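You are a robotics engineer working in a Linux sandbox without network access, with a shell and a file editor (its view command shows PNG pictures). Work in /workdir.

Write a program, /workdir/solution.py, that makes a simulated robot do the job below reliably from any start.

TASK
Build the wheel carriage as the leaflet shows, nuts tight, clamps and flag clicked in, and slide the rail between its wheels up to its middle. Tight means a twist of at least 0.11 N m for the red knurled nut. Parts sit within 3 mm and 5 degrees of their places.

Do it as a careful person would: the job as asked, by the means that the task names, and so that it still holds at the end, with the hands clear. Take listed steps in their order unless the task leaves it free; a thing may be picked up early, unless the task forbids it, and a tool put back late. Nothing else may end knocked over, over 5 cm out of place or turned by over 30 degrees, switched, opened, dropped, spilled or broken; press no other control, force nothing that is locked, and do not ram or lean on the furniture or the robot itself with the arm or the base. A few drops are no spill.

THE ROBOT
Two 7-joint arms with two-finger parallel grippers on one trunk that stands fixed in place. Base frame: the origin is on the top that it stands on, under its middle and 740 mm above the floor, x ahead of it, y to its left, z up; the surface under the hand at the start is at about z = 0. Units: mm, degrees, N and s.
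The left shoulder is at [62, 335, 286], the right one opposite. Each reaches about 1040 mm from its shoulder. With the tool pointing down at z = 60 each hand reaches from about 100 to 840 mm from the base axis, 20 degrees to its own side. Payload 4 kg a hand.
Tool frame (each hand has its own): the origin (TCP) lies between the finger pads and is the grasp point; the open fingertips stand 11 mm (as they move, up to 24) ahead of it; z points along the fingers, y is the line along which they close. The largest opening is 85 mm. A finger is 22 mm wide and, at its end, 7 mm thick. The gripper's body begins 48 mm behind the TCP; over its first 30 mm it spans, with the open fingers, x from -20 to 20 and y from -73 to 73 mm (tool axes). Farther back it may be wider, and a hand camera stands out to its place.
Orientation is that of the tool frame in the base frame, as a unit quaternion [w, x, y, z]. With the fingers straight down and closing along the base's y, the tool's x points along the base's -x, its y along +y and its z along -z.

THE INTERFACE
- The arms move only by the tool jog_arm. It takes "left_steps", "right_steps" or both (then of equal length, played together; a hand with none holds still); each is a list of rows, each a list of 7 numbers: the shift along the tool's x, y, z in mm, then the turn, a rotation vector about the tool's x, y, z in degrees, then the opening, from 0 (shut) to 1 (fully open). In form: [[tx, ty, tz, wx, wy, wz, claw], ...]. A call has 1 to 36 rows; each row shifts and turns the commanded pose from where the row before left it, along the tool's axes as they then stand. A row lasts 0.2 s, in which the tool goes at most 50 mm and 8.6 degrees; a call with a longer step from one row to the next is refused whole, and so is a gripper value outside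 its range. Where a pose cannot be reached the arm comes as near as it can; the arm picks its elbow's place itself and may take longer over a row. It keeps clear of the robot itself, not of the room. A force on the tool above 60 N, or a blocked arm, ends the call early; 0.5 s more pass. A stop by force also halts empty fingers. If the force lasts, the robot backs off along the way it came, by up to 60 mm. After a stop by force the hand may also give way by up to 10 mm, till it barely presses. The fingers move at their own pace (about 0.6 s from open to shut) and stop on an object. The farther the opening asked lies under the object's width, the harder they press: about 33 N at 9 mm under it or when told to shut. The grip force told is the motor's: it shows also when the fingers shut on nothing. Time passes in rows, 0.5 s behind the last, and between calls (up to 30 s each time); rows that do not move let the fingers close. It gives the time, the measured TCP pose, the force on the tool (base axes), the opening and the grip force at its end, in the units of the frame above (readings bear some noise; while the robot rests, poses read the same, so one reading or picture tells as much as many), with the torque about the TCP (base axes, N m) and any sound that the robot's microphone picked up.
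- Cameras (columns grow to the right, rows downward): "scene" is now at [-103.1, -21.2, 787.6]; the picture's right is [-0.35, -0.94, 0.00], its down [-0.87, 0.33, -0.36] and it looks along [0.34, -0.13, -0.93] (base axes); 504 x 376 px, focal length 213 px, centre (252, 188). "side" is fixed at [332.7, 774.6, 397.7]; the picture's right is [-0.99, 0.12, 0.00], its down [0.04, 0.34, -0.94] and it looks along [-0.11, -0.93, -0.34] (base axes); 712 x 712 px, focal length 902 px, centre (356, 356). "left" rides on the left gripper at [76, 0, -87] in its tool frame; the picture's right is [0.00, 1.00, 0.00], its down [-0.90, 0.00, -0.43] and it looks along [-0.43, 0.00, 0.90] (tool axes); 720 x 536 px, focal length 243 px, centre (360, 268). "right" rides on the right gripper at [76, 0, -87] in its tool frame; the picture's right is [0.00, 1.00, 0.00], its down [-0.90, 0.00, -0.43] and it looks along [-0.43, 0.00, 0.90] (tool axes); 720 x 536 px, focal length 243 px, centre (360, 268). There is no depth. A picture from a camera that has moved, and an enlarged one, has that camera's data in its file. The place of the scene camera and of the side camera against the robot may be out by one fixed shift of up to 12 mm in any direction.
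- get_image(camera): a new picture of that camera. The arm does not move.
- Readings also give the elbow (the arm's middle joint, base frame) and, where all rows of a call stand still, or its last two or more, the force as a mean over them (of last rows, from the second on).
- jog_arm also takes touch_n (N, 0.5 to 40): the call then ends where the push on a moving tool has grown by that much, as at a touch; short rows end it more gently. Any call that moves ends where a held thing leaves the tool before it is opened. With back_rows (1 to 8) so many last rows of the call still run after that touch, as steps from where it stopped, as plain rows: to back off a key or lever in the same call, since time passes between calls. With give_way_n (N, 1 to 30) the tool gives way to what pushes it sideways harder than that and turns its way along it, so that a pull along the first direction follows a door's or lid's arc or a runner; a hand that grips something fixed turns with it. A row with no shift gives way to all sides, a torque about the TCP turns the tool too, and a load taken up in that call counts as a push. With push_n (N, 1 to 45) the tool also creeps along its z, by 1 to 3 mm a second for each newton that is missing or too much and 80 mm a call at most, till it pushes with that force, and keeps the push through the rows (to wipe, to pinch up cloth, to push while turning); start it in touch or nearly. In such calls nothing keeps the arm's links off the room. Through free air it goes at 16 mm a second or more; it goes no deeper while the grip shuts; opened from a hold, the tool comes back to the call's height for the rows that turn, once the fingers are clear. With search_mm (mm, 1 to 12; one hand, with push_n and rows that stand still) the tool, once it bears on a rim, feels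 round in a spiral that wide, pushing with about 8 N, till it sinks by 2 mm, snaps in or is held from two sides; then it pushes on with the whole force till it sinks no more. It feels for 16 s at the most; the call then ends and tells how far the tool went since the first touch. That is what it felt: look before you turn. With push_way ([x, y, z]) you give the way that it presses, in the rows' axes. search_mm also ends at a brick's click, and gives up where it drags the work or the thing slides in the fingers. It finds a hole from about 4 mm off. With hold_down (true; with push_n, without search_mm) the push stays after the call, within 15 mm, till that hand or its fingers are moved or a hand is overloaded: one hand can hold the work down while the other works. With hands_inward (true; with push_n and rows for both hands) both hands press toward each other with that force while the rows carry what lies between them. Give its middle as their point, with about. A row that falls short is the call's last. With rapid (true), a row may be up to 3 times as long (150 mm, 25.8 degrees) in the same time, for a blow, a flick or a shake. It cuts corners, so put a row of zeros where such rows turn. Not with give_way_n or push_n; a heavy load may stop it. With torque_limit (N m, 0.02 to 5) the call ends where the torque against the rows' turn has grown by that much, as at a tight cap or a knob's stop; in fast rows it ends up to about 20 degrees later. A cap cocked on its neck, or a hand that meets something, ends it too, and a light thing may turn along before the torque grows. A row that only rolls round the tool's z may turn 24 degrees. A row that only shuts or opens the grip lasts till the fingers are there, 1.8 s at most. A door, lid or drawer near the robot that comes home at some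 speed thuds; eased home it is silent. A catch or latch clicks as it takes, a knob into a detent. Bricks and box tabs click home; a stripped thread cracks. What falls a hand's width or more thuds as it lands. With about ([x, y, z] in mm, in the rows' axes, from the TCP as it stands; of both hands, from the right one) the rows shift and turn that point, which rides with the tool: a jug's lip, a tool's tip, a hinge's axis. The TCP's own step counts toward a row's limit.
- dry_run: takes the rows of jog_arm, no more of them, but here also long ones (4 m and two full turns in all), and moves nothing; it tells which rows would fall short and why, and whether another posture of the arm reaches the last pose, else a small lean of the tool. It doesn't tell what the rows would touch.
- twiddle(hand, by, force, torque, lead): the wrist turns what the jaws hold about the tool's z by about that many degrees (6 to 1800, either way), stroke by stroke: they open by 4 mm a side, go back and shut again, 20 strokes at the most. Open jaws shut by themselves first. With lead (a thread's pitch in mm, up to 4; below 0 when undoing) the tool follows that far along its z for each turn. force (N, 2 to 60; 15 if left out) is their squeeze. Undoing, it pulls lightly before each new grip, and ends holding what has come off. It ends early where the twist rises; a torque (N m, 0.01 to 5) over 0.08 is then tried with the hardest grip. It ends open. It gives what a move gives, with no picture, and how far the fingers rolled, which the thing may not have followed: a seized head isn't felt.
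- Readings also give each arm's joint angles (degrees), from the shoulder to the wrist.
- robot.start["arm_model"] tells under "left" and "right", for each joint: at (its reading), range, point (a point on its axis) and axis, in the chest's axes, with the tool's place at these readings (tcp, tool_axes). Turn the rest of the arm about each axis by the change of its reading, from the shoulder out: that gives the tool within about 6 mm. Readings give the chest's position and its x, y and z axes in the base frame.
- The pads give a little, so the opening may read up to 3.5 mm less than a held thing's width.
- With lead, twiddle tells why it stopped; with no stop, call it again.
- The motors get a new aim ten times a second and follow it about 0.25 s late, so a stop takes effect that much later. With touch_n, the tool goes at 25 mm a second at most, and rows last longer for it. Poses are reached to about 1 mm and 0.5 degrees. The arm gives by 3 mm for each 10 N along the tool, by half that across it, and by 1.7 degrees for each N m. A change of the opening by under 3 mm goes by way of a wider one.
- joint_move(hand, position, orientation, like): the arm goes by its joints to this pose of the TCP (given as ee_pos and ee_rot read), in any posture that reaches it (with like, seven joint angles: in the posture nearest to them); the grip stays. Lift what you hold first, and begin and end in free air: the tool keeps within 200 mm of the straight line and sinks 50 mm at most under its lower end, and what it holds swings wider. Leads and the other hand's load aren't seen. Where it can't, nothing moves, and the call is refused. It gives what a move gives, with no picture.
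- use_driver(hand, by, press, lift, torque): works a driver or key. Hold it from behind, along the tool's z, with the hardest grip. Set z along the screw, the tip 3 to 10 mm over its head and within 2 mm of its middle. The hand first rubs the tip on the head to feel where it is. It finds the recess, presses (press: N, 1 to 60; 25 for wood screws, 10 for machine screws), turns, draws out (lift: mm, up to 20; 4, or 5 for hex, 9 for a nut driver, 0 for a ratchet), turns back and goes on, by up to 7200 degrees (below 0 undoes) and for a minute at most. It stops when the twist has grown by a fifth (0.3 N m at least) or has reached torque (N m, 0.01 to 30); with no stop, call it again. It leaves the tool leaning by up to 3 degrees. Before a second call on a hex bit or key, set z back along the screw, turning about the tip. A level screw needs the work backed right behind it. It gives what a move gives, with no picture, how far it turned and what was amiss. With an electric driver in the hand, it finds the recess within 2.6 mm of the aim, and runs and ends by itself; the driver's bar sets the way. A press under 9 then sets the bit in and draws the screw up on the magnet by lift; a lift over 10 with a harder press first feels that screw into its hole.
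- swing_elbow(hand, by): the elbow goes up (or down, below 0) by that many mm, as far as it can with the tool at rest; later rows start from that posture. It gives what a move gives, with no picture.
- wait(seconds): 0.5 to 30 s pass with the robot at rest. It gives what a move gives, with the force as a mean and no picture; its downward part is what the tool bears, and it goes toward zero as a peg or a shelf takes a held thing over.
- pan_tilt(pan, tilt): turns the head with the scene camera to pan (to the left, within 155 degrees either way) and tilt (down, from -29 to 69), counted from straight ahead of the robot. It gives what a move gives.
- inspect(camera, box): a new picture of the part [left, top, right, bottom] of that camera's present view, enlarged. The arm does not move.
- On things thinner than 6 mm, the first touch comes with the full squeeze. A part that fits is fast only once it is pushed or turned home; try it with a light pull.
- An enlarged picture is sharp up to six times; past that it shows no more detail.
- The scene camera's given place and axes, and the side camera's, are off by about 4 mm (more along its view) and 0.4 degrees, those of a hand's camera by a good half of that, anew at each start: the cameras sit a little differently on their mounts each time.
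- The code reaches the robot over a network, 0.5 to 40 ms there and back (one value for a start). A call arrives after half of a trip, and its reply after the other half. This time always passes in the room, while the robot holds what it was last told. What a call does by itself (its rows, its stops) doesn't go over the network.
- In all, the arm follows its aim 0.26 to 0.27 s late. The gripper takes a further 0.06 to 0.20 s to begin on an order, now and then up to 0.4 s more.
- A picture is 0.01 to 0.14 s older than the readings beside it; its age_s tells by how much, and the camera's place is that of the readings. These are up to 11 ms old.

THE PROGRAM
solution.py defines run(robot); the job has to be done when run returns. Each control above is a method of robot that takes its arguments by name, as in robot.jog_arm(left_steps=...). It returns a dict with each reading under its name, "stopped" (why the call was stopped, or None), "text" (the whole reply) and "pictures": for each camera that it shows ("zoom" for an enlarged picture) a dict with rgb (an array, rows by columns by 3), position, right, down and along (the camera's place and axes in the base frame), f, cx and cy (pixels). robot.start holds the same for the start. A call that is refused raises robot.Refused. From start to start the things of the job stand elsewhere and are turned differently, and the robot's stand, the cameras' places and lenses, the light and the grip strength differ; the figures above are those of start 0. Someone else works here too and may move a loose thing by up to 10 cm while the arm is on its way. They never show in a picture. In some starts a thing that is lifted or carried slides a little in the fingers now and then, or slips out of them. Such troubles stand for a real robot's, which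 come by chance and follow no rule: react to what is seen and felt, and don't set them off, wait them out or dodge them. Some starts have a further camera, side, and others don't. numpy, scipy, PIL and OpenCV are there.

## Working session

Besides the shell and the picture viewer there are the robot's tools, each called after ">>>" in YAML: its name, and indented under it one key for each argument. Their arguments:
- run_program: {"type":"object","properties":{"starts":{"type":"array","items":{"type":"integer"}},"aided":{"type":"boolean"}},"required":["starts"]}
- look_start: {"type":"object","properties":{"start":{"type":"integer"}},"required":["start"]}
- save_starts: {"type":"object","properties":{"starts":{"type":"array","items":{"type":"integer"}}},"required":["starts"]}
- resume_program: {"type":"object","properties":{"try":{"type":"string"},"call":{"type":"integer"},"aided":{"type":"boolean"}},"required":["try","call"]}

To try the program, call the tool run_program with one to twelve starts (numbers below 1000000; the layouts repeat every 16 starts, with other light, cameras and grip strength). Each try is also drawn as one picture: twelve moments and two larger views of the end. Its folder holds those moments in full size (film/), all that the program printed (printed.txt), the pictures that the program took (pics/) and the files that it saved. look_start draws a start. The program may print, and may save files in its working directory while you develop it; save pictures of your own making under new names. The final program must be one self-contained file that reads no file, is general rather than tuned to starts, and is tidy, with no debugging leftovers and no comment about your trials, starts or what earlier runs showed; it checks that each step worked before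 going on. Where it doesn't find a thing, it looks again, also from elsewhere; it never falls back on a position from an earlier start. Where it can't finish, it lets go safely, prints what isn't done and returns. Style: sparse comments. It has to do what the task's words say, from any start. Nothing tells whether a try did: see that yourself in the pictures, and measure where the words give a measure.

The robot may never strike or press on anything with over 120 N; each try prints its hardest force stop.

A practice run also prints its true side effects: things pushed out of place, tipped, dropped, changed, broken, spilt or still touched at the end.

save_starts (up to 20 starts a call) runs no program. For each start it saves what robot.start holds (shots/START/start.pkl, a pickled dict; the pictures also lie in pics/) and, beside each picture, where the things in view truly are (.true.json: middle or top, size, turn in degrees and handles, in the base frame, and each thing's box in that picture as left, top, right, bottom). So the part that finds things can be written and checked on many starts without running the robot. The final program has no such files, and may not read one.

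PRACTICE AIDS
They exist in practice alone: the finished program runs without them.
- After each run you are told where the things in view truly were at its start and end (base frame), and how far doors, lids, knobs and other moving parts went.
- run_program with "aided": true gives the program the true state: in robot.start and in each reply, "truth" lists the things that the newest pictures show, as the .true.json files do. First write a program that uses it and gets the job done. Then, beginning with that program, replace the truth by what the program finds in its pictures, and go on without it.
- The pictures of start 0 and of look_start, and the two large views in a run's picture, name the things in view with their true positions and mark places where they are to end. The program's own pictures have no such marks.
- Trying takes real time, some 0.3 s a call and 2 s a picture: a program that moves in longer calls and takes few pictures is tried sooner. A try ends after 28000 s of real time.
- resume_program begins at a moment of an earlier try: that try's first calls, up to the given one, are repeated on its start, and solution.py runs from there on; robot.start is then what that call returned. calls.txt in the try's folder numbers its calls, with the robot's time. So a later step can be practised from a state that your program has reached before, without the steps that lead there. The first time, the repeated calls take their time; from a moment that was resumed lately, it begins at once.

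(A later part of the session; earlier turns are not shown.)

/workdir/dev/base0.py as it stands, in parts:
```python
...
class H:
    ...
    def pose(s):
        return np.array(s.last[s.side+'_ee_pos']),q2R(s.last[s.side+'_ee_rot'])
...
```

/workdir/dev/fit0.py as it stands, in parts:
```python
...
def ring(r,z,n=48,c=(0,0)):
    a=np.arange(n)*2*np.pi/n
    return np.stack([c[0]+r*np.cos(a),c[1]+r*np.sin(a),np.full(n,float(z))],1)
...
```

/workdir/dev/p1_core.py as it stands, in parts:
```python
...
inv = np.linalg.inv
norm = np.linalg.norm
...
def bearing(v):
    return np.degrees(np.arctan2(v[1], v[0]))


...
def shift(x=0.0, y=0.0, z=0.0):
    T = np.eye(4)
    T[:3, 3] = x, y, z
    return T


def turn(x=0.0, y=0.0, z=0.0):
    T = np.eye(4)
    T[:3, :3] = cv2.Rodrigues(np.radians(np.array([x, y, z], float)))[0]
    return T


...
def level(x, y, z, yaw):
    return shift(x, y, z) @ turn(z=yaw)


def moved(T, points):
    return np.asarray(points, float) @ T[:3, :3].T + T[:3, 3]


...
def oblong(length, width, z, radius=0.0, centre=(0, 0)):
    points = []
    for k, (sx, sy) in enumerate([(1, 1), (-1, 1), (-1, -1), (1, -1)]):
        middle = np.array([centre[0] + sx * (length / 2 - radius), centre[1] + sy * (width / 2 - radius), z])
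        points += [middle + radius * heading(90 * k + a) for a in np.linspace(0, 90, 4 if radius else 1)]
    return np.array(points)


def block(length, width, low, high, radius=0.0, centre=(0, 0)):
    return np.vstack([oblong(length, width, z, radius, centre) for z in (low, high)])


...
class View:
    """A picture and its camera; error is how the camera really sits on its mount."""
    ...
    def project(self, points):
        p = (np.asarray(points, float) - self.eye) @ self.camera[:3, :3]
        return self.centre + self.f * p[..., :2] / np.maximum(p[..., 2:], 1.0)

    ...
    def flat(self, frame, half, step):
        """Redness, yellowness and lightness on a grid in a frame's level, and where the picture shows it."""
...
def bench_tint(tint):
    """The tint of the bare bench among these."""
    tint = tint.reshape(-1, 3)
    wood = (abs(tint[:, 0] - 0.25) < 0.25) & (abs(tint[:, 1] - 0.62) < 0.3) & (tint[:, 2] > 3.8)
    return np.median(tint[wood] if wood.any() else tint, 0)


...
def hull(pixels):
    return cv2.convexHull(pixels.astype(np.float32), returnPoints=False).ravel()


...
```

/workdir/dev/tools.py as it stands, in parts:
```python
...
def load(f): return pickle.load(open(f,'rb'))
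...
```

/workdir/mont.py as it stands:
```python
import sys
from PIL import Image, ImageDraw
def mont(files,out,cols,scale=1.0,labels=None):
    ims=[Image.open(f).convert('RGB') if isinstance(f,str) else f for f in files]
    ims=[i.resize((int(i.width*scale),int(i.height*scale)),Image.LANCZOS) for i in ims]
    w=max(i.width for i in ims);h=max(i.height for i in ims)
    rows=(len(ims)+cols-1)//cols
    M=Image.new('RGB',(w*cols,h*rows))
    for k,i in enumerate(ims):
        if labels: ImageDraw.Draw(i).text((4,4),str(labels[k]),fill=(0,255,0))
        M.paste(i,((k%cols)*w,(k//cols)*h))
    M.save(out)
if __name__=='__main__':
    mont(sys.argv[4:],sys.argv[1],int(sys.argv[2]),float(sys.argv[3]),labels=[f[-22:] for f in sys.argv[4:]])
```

View /workdir/v/sc_a.png

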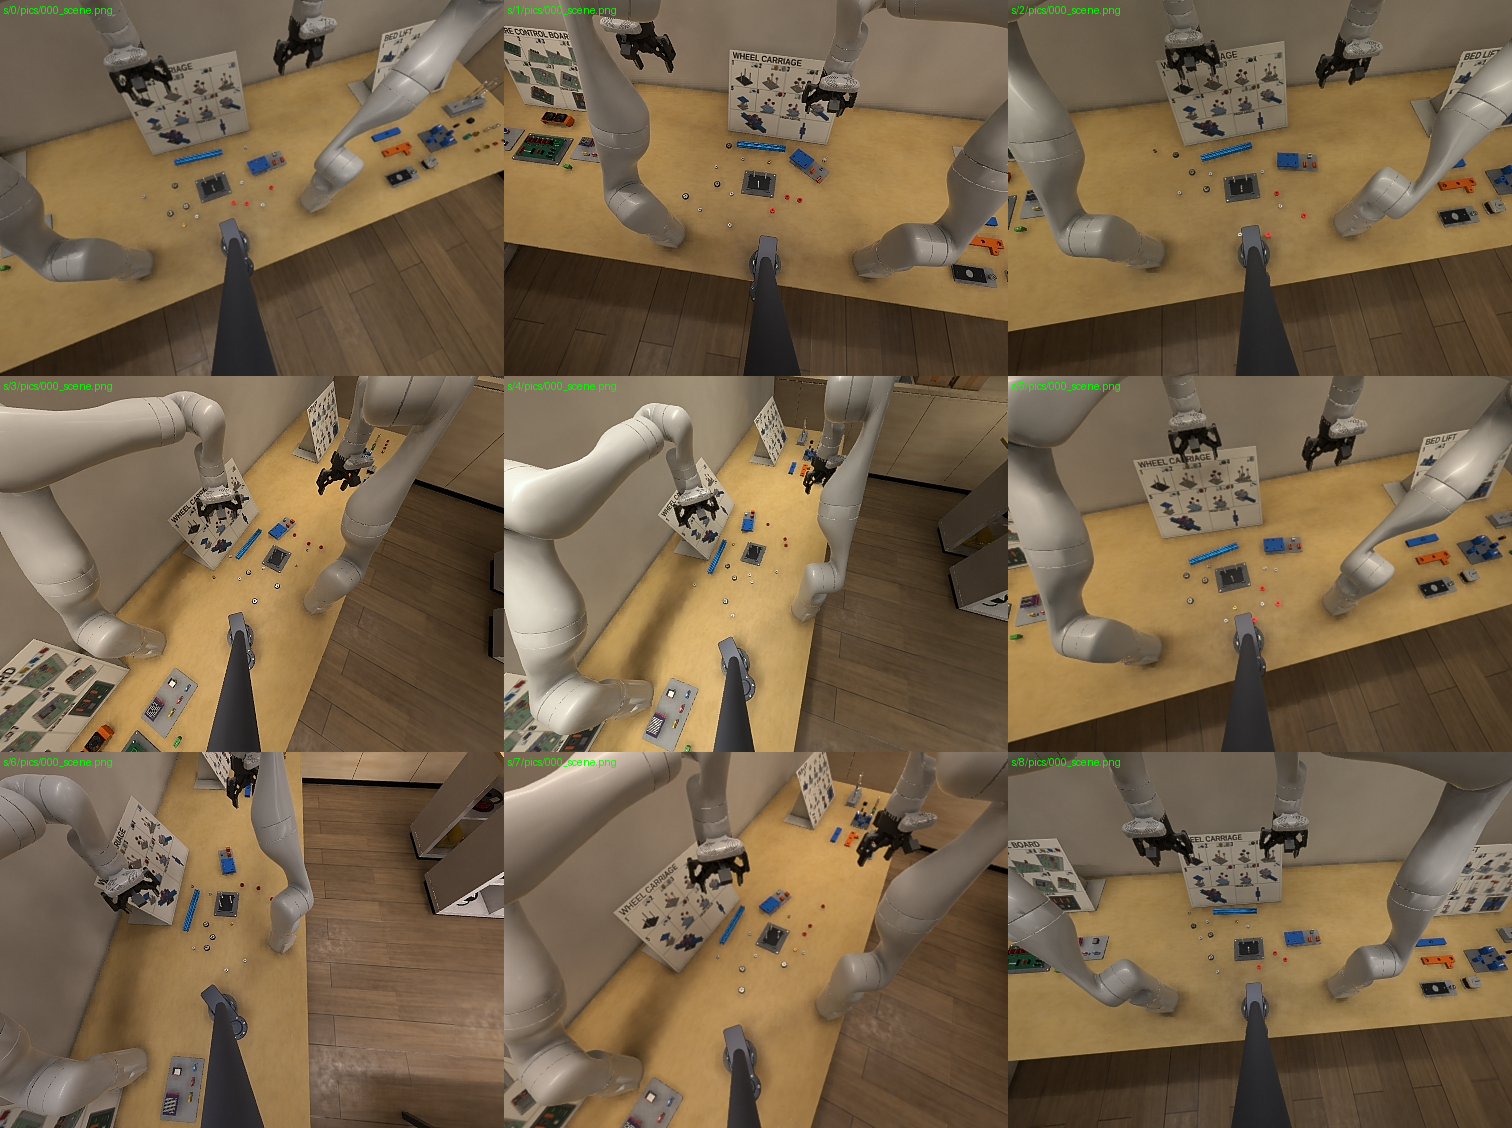

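```bash
cd /workdir; ls runs/014_start3 runs/014_start3/pics runs/003_start0 runs/003_start0/pics runs/002_start1 runs/002_start1/pics| tr '\n' ' '; tail -25 runs/014_start3/solution.py; python3 mont.py v/parts.png 4 0.55 runs/008_start0/{sp,hex,wheel,nut,clamp,flag}_{a,b}.png
```

```text
runs/002_start1: pics  runs/002_start1/pics: 000_left.json 000_left.png 000_right.json 000_right.png 000_scene.json 000_scene.png 000_side.json 000_side.png  runs/003_start0: calls.txt film film.png leaf.pkl leaf.png pics printed.txt solution.py  runs/003_start0/pics: 000_left.json 000_left.png 000_right.json 000_right.png 000_scene.json 000_scene.png 000_side.json 000_side.png 002_left.json 002_left.png 003_zoom.json 003_zoom.png 004_zoom.json 004_zoom.png 005_zoom.json 005_zoom.png 006_zoom.json 006_zoom.png 007_zoom.json 007_zoom.png 011_left.json 011_left.png 014_left.json 014_left.png  runs/014_start3: calls.txt film film.png pics printed.txt solution.py  runs/014_start3/pics: 000_left.json 000_left.png 000_right.json 000_right.png 000_scene.json 000_scene.png 000_side.json 000_side.png def run(robot):
    import time
    t = time.time()
    robot.wait(seconds=20)
    print(round(t % 10000, 1), round(time.time() % 10000, 1))
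```

View /workdir/v/parts.png

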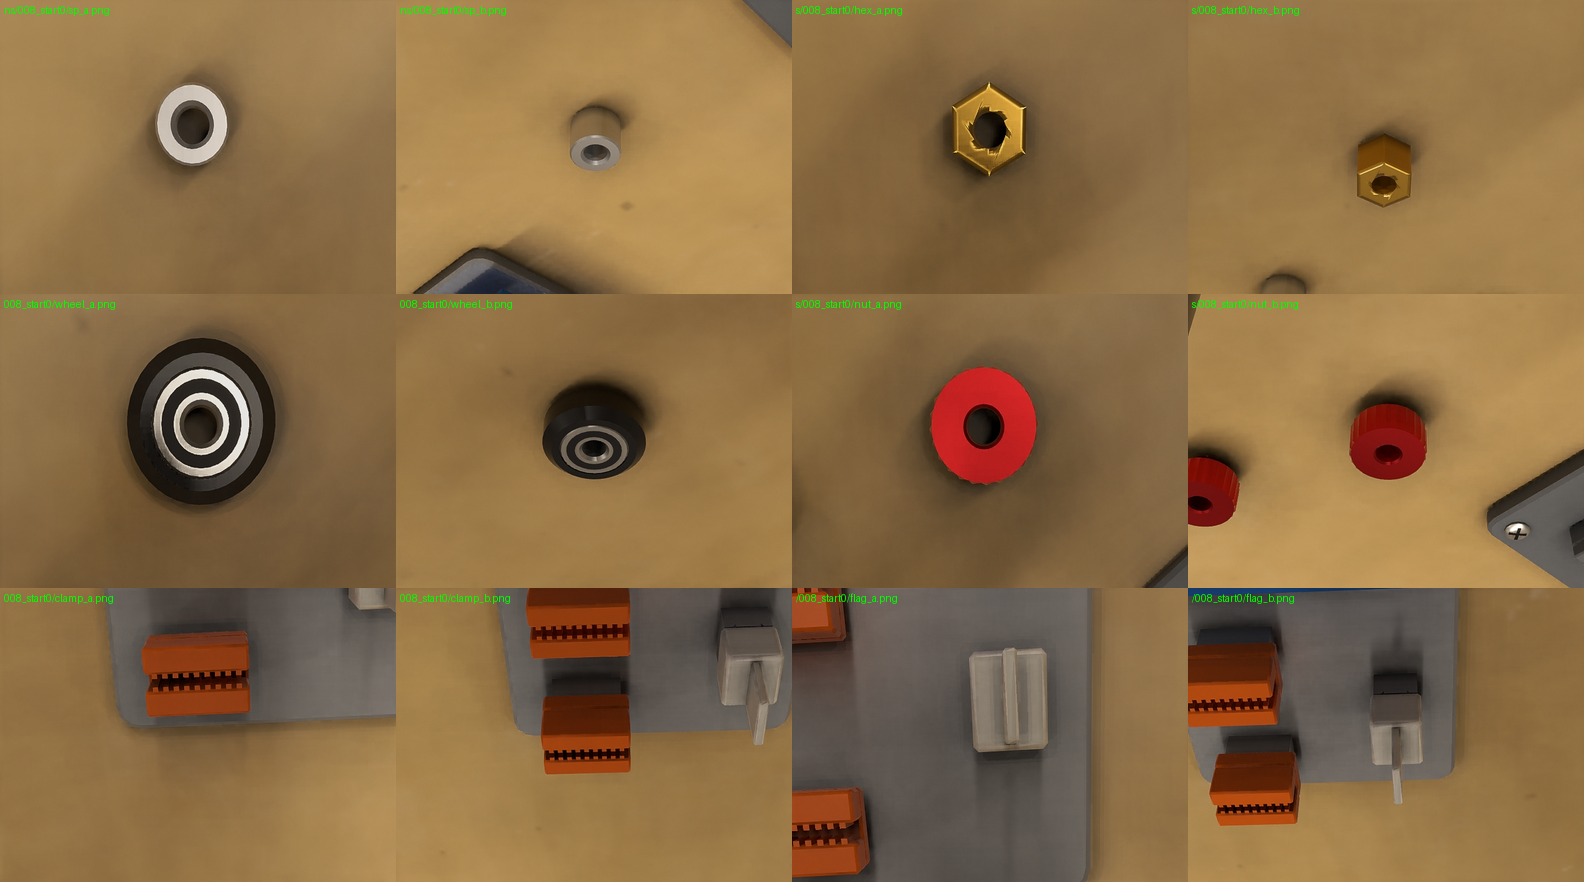

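```bash
cd /workdir; cat > dev/t_scene.py <<'EOF'
exec(open('/workdir/dev/h.py').read())
def kernel(length, width, yaw, step, size):
    k = np.zeros((size, size), np.float32)
    cv2.fillConvexPoly(k, np.int32(16 * (moved(turn(z=yaw), oblong(length, width, 0))[:, :2] / step + size // 2)), 1.0, shift=4)
    return k
ims=[]
for s in range(16):
    st = pickle.load(open(f'shots/{s}/start.pkl','rb')); v = View(st['pictures']['scene'])
    F = level(400,0,5,0); half=(400,600); step=4
    t, shown = v.flat(F, half, step); b = bench_tint(t[shown])
    grey = (shown & (t[...,1] < 0.5*b[1]) & (t[...,0] < b[0]) & (t[...,2] < b[2]-0.15)).astype(np.float32)
    wood = (shown & (t[...,1] > 0.65*b[1]) & (t[...,2] > b[2]-0.6)).astype(np.float32)
    res=[]
    for yaw in range(0,180,5):
        inner = kernel(112,88,yaw,step,61); ring = kernel(165,141,yaw,step,61)-kernel(135,111,yaw,step,61)
        sc = cv2.filter2D(grey,-1,inner/inner.sum())*cv2.filter2D(wood,-1,ring/ring.sum())
        res.append(sc)
    res=np.array(res); out=[]
    for k in range(2):
        i = np.unravel_index(res.argmax(), res.shape); out.append((round(float(res[i]),2), 400+(i[2]-100)*step, (i[1]-150)*step, i[0]*5))
        res[:, max(i[1]-25,0):i[1]+25, max(i[2]-25,0):i[2]+25]=0
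    print(s, b, out)
    J = level(out[0][1],out[0][2],0,out[0][3]-180 if out[0][3]>20 else out[0][3])
    t, shown = v.flat(J, (450,420), 2.5)
    rgb = np.exp(np.stack([t[...,2]+(2*t[...,0]+t[...,1])/3, t[...,2]+(t[...,1]-t[...,0])/3, t[...,2]-(t[...,0]+2*t[...,1])/3],-1))
    ims.append(Image.fromarray(np.clip(rgb,0,255).astype(np.uint8)[::-1]))
mont(ims,'v/flat.png',4,1.0,labels=range(16))
EOF
python3 dev/t_scene.py
```

```text
0 [0.2  0.46 4.75] [(0.98, np.int64(236), np.int64(16), np.int64(90)), (0.64, np.int64(64), np.int64(352), np.int64(75))]
1 [0.23 0.48 4.78] [(0.97, np.int64(296), np.int64(52), np.int64(90)), (0.71, np.int64(0), np.int64(-4), np.int64(0))]
2 [0.21 0.5  4.7 ] [(0.96, np.int64(240), np.int64(4), np.int64(90)), (0.61, np.int64(316), np.int64(-208), np.int64(90))]
3 [0.23 0.49 4.92] [(0.96, np.int64(312), np.int64(-240), np.int64(140)), (0.55, np.int64(36), np.int64(0), np.int64(0))]
4 [0.2  0.47 5.01] [(0.99, np.int64(412), np.int64(-276), np.int64(135)), (0.55, np.int64(612), np.int64(-340), np.int64(130))]
5 [0.22 0.51 4.83] [(0.97, np.int64(240), np.int64(8), np.int64(90)), (0.6, np.int64(332), np.int64(-204), np.int64(95))]
6 [0.22 0.43 4.78] [(0.96, np.int64(336), np.int64(-280), np.int64(135)), (0.75, np.int64(28), np.int64(-8), np.int64(170))]
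7 [0.25 0.49 4.87] [(0.98, np.int64(368), np.int64(-244), np.int64(135)), (0.66, np.int64(12), np.int64(8), np.int64(20))]
8 [0.2  0.45 4.79] [(0.99, np.int64(248), np.int64(12), np.int64(90)), (0.66, np.int64(80), np.int64(352), np.int64(70))]
9 [0.17 0.44 5.02] [(0.99, np.int64(272), np.int64(-284), np.int64(135)), (0.74, np.int64(28), np.int64(-8), np.int64(170))]
10 [0.28 0.5  4.88] [(0.98, np.int64(312), np.int64(-176), np.int64(135)), (0.57, np.int64(32), np.int64(-4), np.int64(175))]
11 [0.23 0.48 4.88] [(0.97, np.int64(244), np.int64(12), np.int64(90)), (0.65, np.int64(356), np.int64(-188), np.int64(95))]
12 [0.25 0.49 4.9 ] [(0.98, np.int64(284), np.int64(-208), np.int64(135)), (0.64, np.int64(40), np.int64(4), np.int64(0))]
13 [0.2  0.48 4.89] [(0.96, np.int64(196), np.int64(-40), np.int64(90)), (0.64, np.int64(216), np.int64(-256), np.int64(95))]
14 [0.22 0.48 4.62] [(0.98, np.int64(188), np.int64(-40), np.int64(90)), (0.62, np.int64(268), np.int64(-224), np.int64(75))]
15 [0.21 0.46 4.83] [(0.95, np.int64(320), np.int64(188), np.int64(45)), (0.5, np.int64(32), np.int64(4), np.int64(5))]
```

View /workdir/v/flat.png

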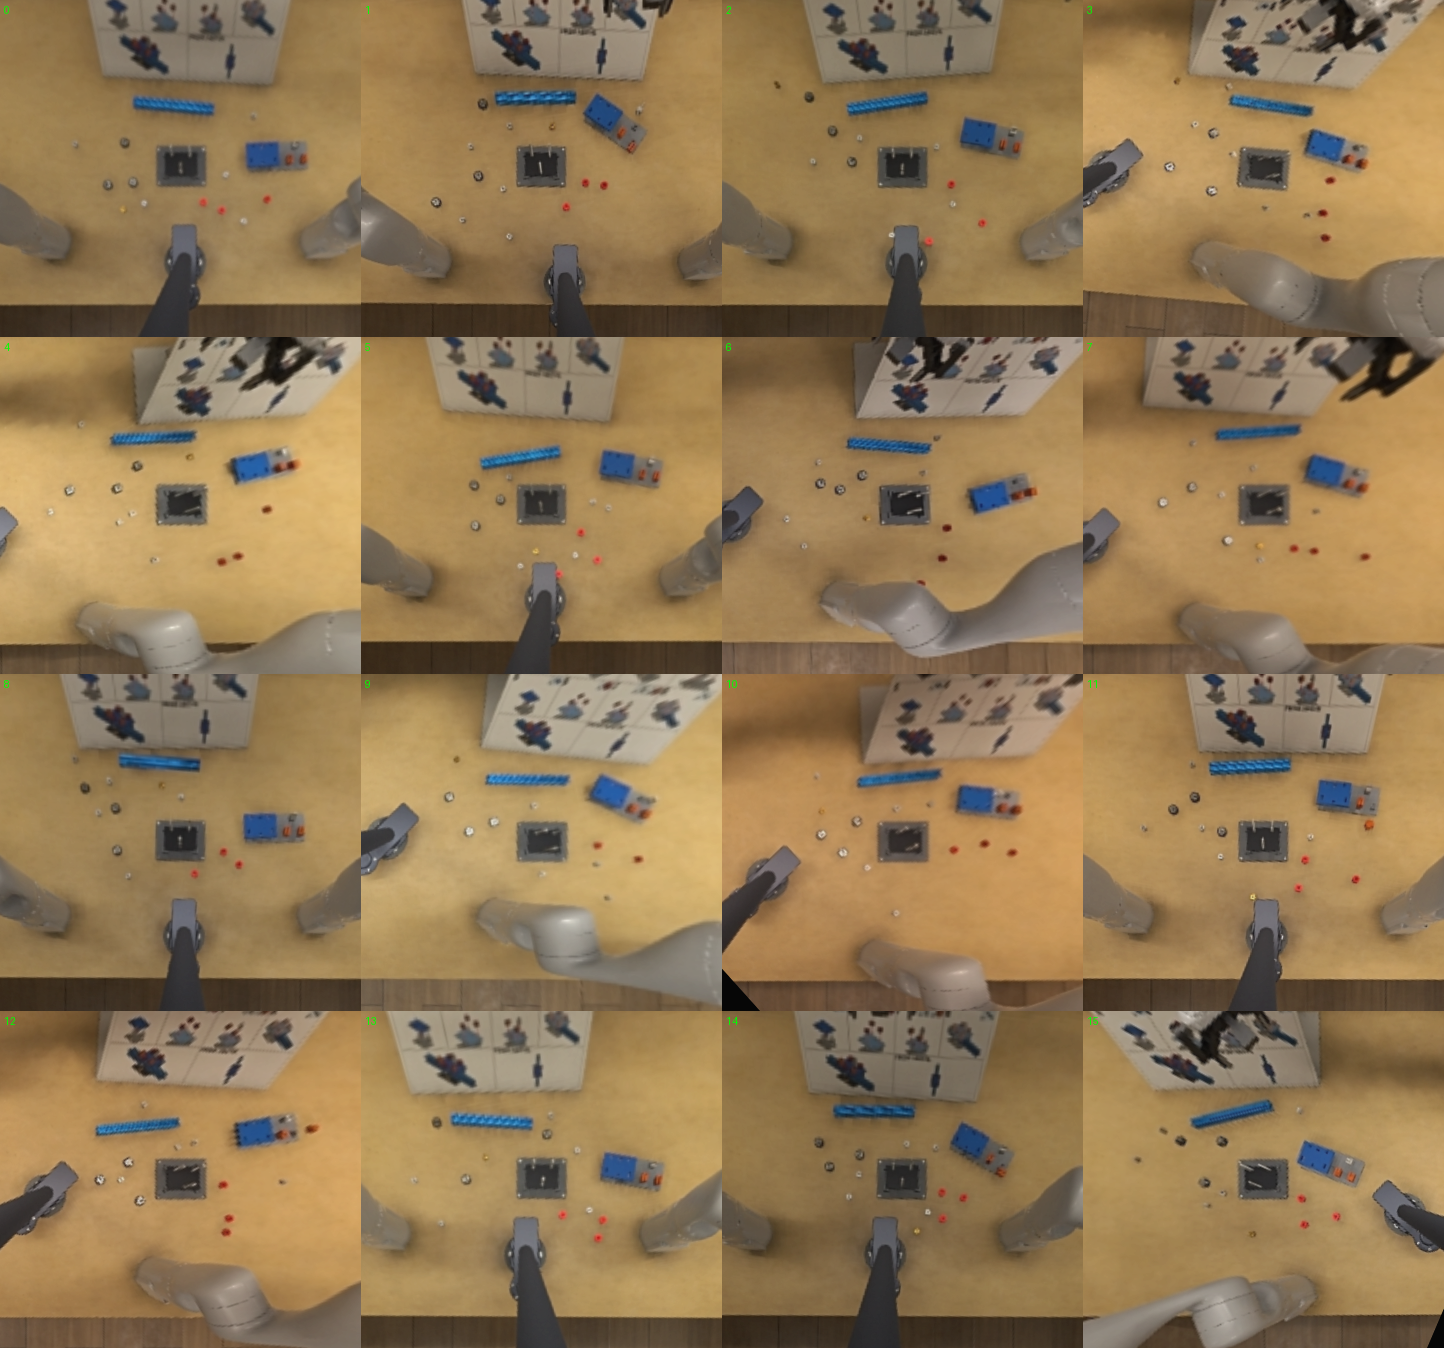

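```bash
cd /workdir
cat > dev/p3_room.py <<'EOF'

# ---------------------------------------------------------------- the room

BOLTS = np.array([[0, -20.9], [22, 20.9], [-22, 20.9]])
BOLT_TIP = 64.0
JIG_BASE = block(123.4, 99.3, 1.8, 5.2, 4)
FAR = 40.0


class Solid:
    """A prism with round corners; its pose is that of the middle of its foot."""

    def __init__(self, pose, length, width, height, radius=0.0, berth=0.0):
        self.inverse, self.height, self.radius, self.berth = inv(pose), height, radius, berth
        self.core = np.array([length, width]) / 2 - radius
        self.corners = moved(pose, block(length, width, 0, height, radius))
        self.low, self.high = self.corners.min(0) - FAR - berth, self.corners.max(0) + FAR + berth

    def gap(self, points, steep=1.0):
        p = moved(self.inverse, points)
        q = abs(p[..., :2]) - self.core
        side = norm(np.maximum(q, 0), axis=-1) + np.minimum(q.max(-1), 0) - self.radius
        return np.maximum(side, steep * (abs(p[..., 2] - self.height / 2) - self.height / 2)) - self.berth


def post(pose, radius, height, berth=0.0):
    return Solid(pose, 2 * radius, 2 * radius, height, radius, berth)


def gaps(solids, poses, shape, steep=1.0):
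    """How far a shape stays from the solids and the bench at each pose. Gaps in height count steep times."""
    poses = np.array(poses)
    points = shape[:, :3] @ poses[:, :3, :3].transpose(0, 2, 1) + poses[:, None, :3, 3]
    gap = np.minimum(points[..., 2] * steep, FAR)
    low, high = points.min(1), points.max(1)
    for solid in solids:
        near = np.all((high > solid.low) & (low < solid.high), 1)
        if near.any():
            gap[near] = np.minimum(gap[near], solid.gap(points[near], steep))
    return (gap - shape[:, 3]).min(1)


def trunk(arms):
    """The robot's mast and the columns of its arms."""
    return [post(shift(), 55, 45, 2), post(shift(), 42, 85, 4), Solid(shift(-18, 0, 80), 206, 54, 30, 0, 8),
            post(shift(-10, 0, 106) @ turn(y=-14.7), 18, 330, 15), post(shift(-100, 0, 400), 40, 450, 15),
            *(post(shift(*arm.shoulder[:2]), 52, 350, 12) for arm in arms)]


def stencil(length, width, yaw, step, size):
    image = np.zeros((size, size), np.float32)
    corners = moved(turn(z=yaw), oblong(length, width, 0))[:, :2] / step + size // 2
    return cv2.fillConvexPoly(image, np.int32(16 * corners), 1.0, shift=4)


def find_jig(view, around, half, step):
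    """The jig is a grey oblong with bare bench round it. Its y axis points away from the robot."""
    tint, shown = view.flat(shift(*around, 5), half, step)
    bench = bench_tint(tint[shown])
    grey = np.float32(shown & (tint[..., 1] < 0.5 * bench[1]) & (tint[..., 0] < bench[0]) & (tint[..., 2] < bench[2] - 0.1))
    wood = np.float32(~shown | (tint[..., 1] > 0.65 * bench[1]) & (tint[..., 2] > bench[2] - 0.7))
    size, best = int(120 / step) * 2 + 1, (0.0, None)
    for yaw in np.arange(-180, 0, step):
        inner = stencil(120, 96, yaw, step, size)
        ring = stencil(160, 136, yaw, step, size) - stencil(126, 102, yaw, step, size)
        score = cv2.filter2D(grey, -1, inner / inner.sum()) * cv2.filter2D(wood, -1, ring / ring.sum())
        _, top, _, cell = cv2.minMaxLoc(score)
        if top > best[0]:
            best = top, level(*(around + (np.array(cell) - np.array(score.shape[::-1]) // 2) * step), 0, yaw)
    return best[1] if best[0] > 0.7 else None


def find_leaflet(view, jig):
    """The middle of the leaflet's foot, as a frame whose y axis points under the leaflet."""
    step, best = 2.0, (0.0, None)
    for yaw in np.arange(-15, 15.1, 1.0):
        frame = jig @ level(0, 250, 0, yaw)
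        tint, shown = view.flat(frame, (440, 130), step)
        bench = bench_tint(tint[shown])
        paper = np.float32((tint[..., 1] < 0.62 * bench[1]) & (tint[..., 0] > -0.05))
        wood = np.float32(tint[..., 1] >= 0.62 * bench[1])
        edge = (np.roll(paper, -1, 0) + np.roll(paper, -4, 0)) * (np.roll(wood, 1, 0) + np.roll(wood, 3, 0)) / 4
        edge[:5] = edge[-5:] = 0
        _, top, _, cell = cv2.minMaxLoc(cv2.blur(edge, (210, 1), borderType=cv2.BORDER_CONSTANT))
        if top > best[0]:
            best = top, frame @ shift(*(np.array(cell) - np.array(edge.shape[::-1]) // 2) * step)
    return best[1] if best[0] > 0.4 else None


def leaflet_and_wall(foot):
    return [Solid(foot @ turn(x=-31) @ shift(y=100), 440, 200, 380, 0, 4), Solid(foot @ shift(y=300), 3000, 200, 1500, 0, 10)]
EOF
cat > dev/t_scene.py <<'EOF'
exec(open('/workdir/dev/h.py').read())
import time
ims=[]
for s in range(16):
    st = pickle.load(open(f'shots/{s}/start.pkl','rb')); v = View(st['pictures']['scene'])
    t0=time.time(); J = find_jig(v, np.array([400,0]), (340,600), 4); t1=time.time(); F = find_leaflet(v, J); 
    R = inv(J)@F
    print(s, J[:2,3], bearing(J[:2,0]).round(), R[:2,3], bearing(R[:2,0]).round(1), round(t1-t0,2), round(time.time()-t1,2))
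    im = v.rgb.copy()
    class A: pass
    arms=[A(),A()]; arms[0].shoulder=np.array([60,330,286]); arms[1].shoulder=np.array([60,-330,286])
    for so in trunk(arms)[:4]+trunk(arms)[5:]:
        p=v.project(so.corners); cv2.polylines(im,[np.int32(p[hull(p)])],True,(0,255,0))
    p=v.project(moved(F@turn(x=-31),[[-220,0,0],[220,0,0],[220,0,380],[-220,0,380]])); cv2.polylines(im,[np.int32(p)],True,(255,0,0))
    p=v.project(moved(F,[[-700,200,0],[700,200,0]])); cv2.polylines(im,[np.int32(p)],False,(0,0,255))
    ims.append(Image.fromarray(im[:300]))
mont(ims,'v/flat.png',4,0.8,labels=range(16))
EOF
python3 dev/t_scene.py
```

```text
0 [240.  12.] -92.0 [  3.37 213.94] -1.0 0.25 0.15
1 [300.  52.] -92.0 [ 36. 226.] -0.0 0.24 0.15
2 [240.   4.] -88.0 [ 20.83 226.71] 2.0 0.24 0.17
3 [ 312. -240.] -44.0 [  7.44 217.87] -1.0 0.24 0.14
4 [ 412. -276.] -48.0 [ 91.7  219.42] 6.0 0.24 0.13
5 [240.   8.] -88.0 [-30.77 225.08] -6.0 0.24 0.16
6 [ 340. -284.] -44.0 [ 92. 220.] 0.0 0.23 0.13
7 [ 368. -244.] -44.0 [-87.42 237.57] -5.0 0.23 0.12
8 [252.  12.] -92.0 [-51.27 228.2 ] 2.0 0.23 0.13
9 [ 272. -284.] -48.0 [ 46.36 217.53] -3.0 0.23 0.13
10 [ 312. -176.] -44.0 [117.67 204.08] 2.0 0.24 0.12
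11 [244.  12.] -92.0 [ 38.41 226.67] 1.0 0.23 0.15
12 [ 284. -208.] -44.0 [  7.   235.48] -4.0 0.23 0.13
13 [196. -40.] -92.0 [-122.26  213.55] 3.0 0.23 0.13
14 [188. -36.] -88.0 [-14.75 205.3 ] -6.0 0.23 0.14
15 [320. 188.] -132.0 [-56.66 231.97] -2.0 0.23 0.13
```

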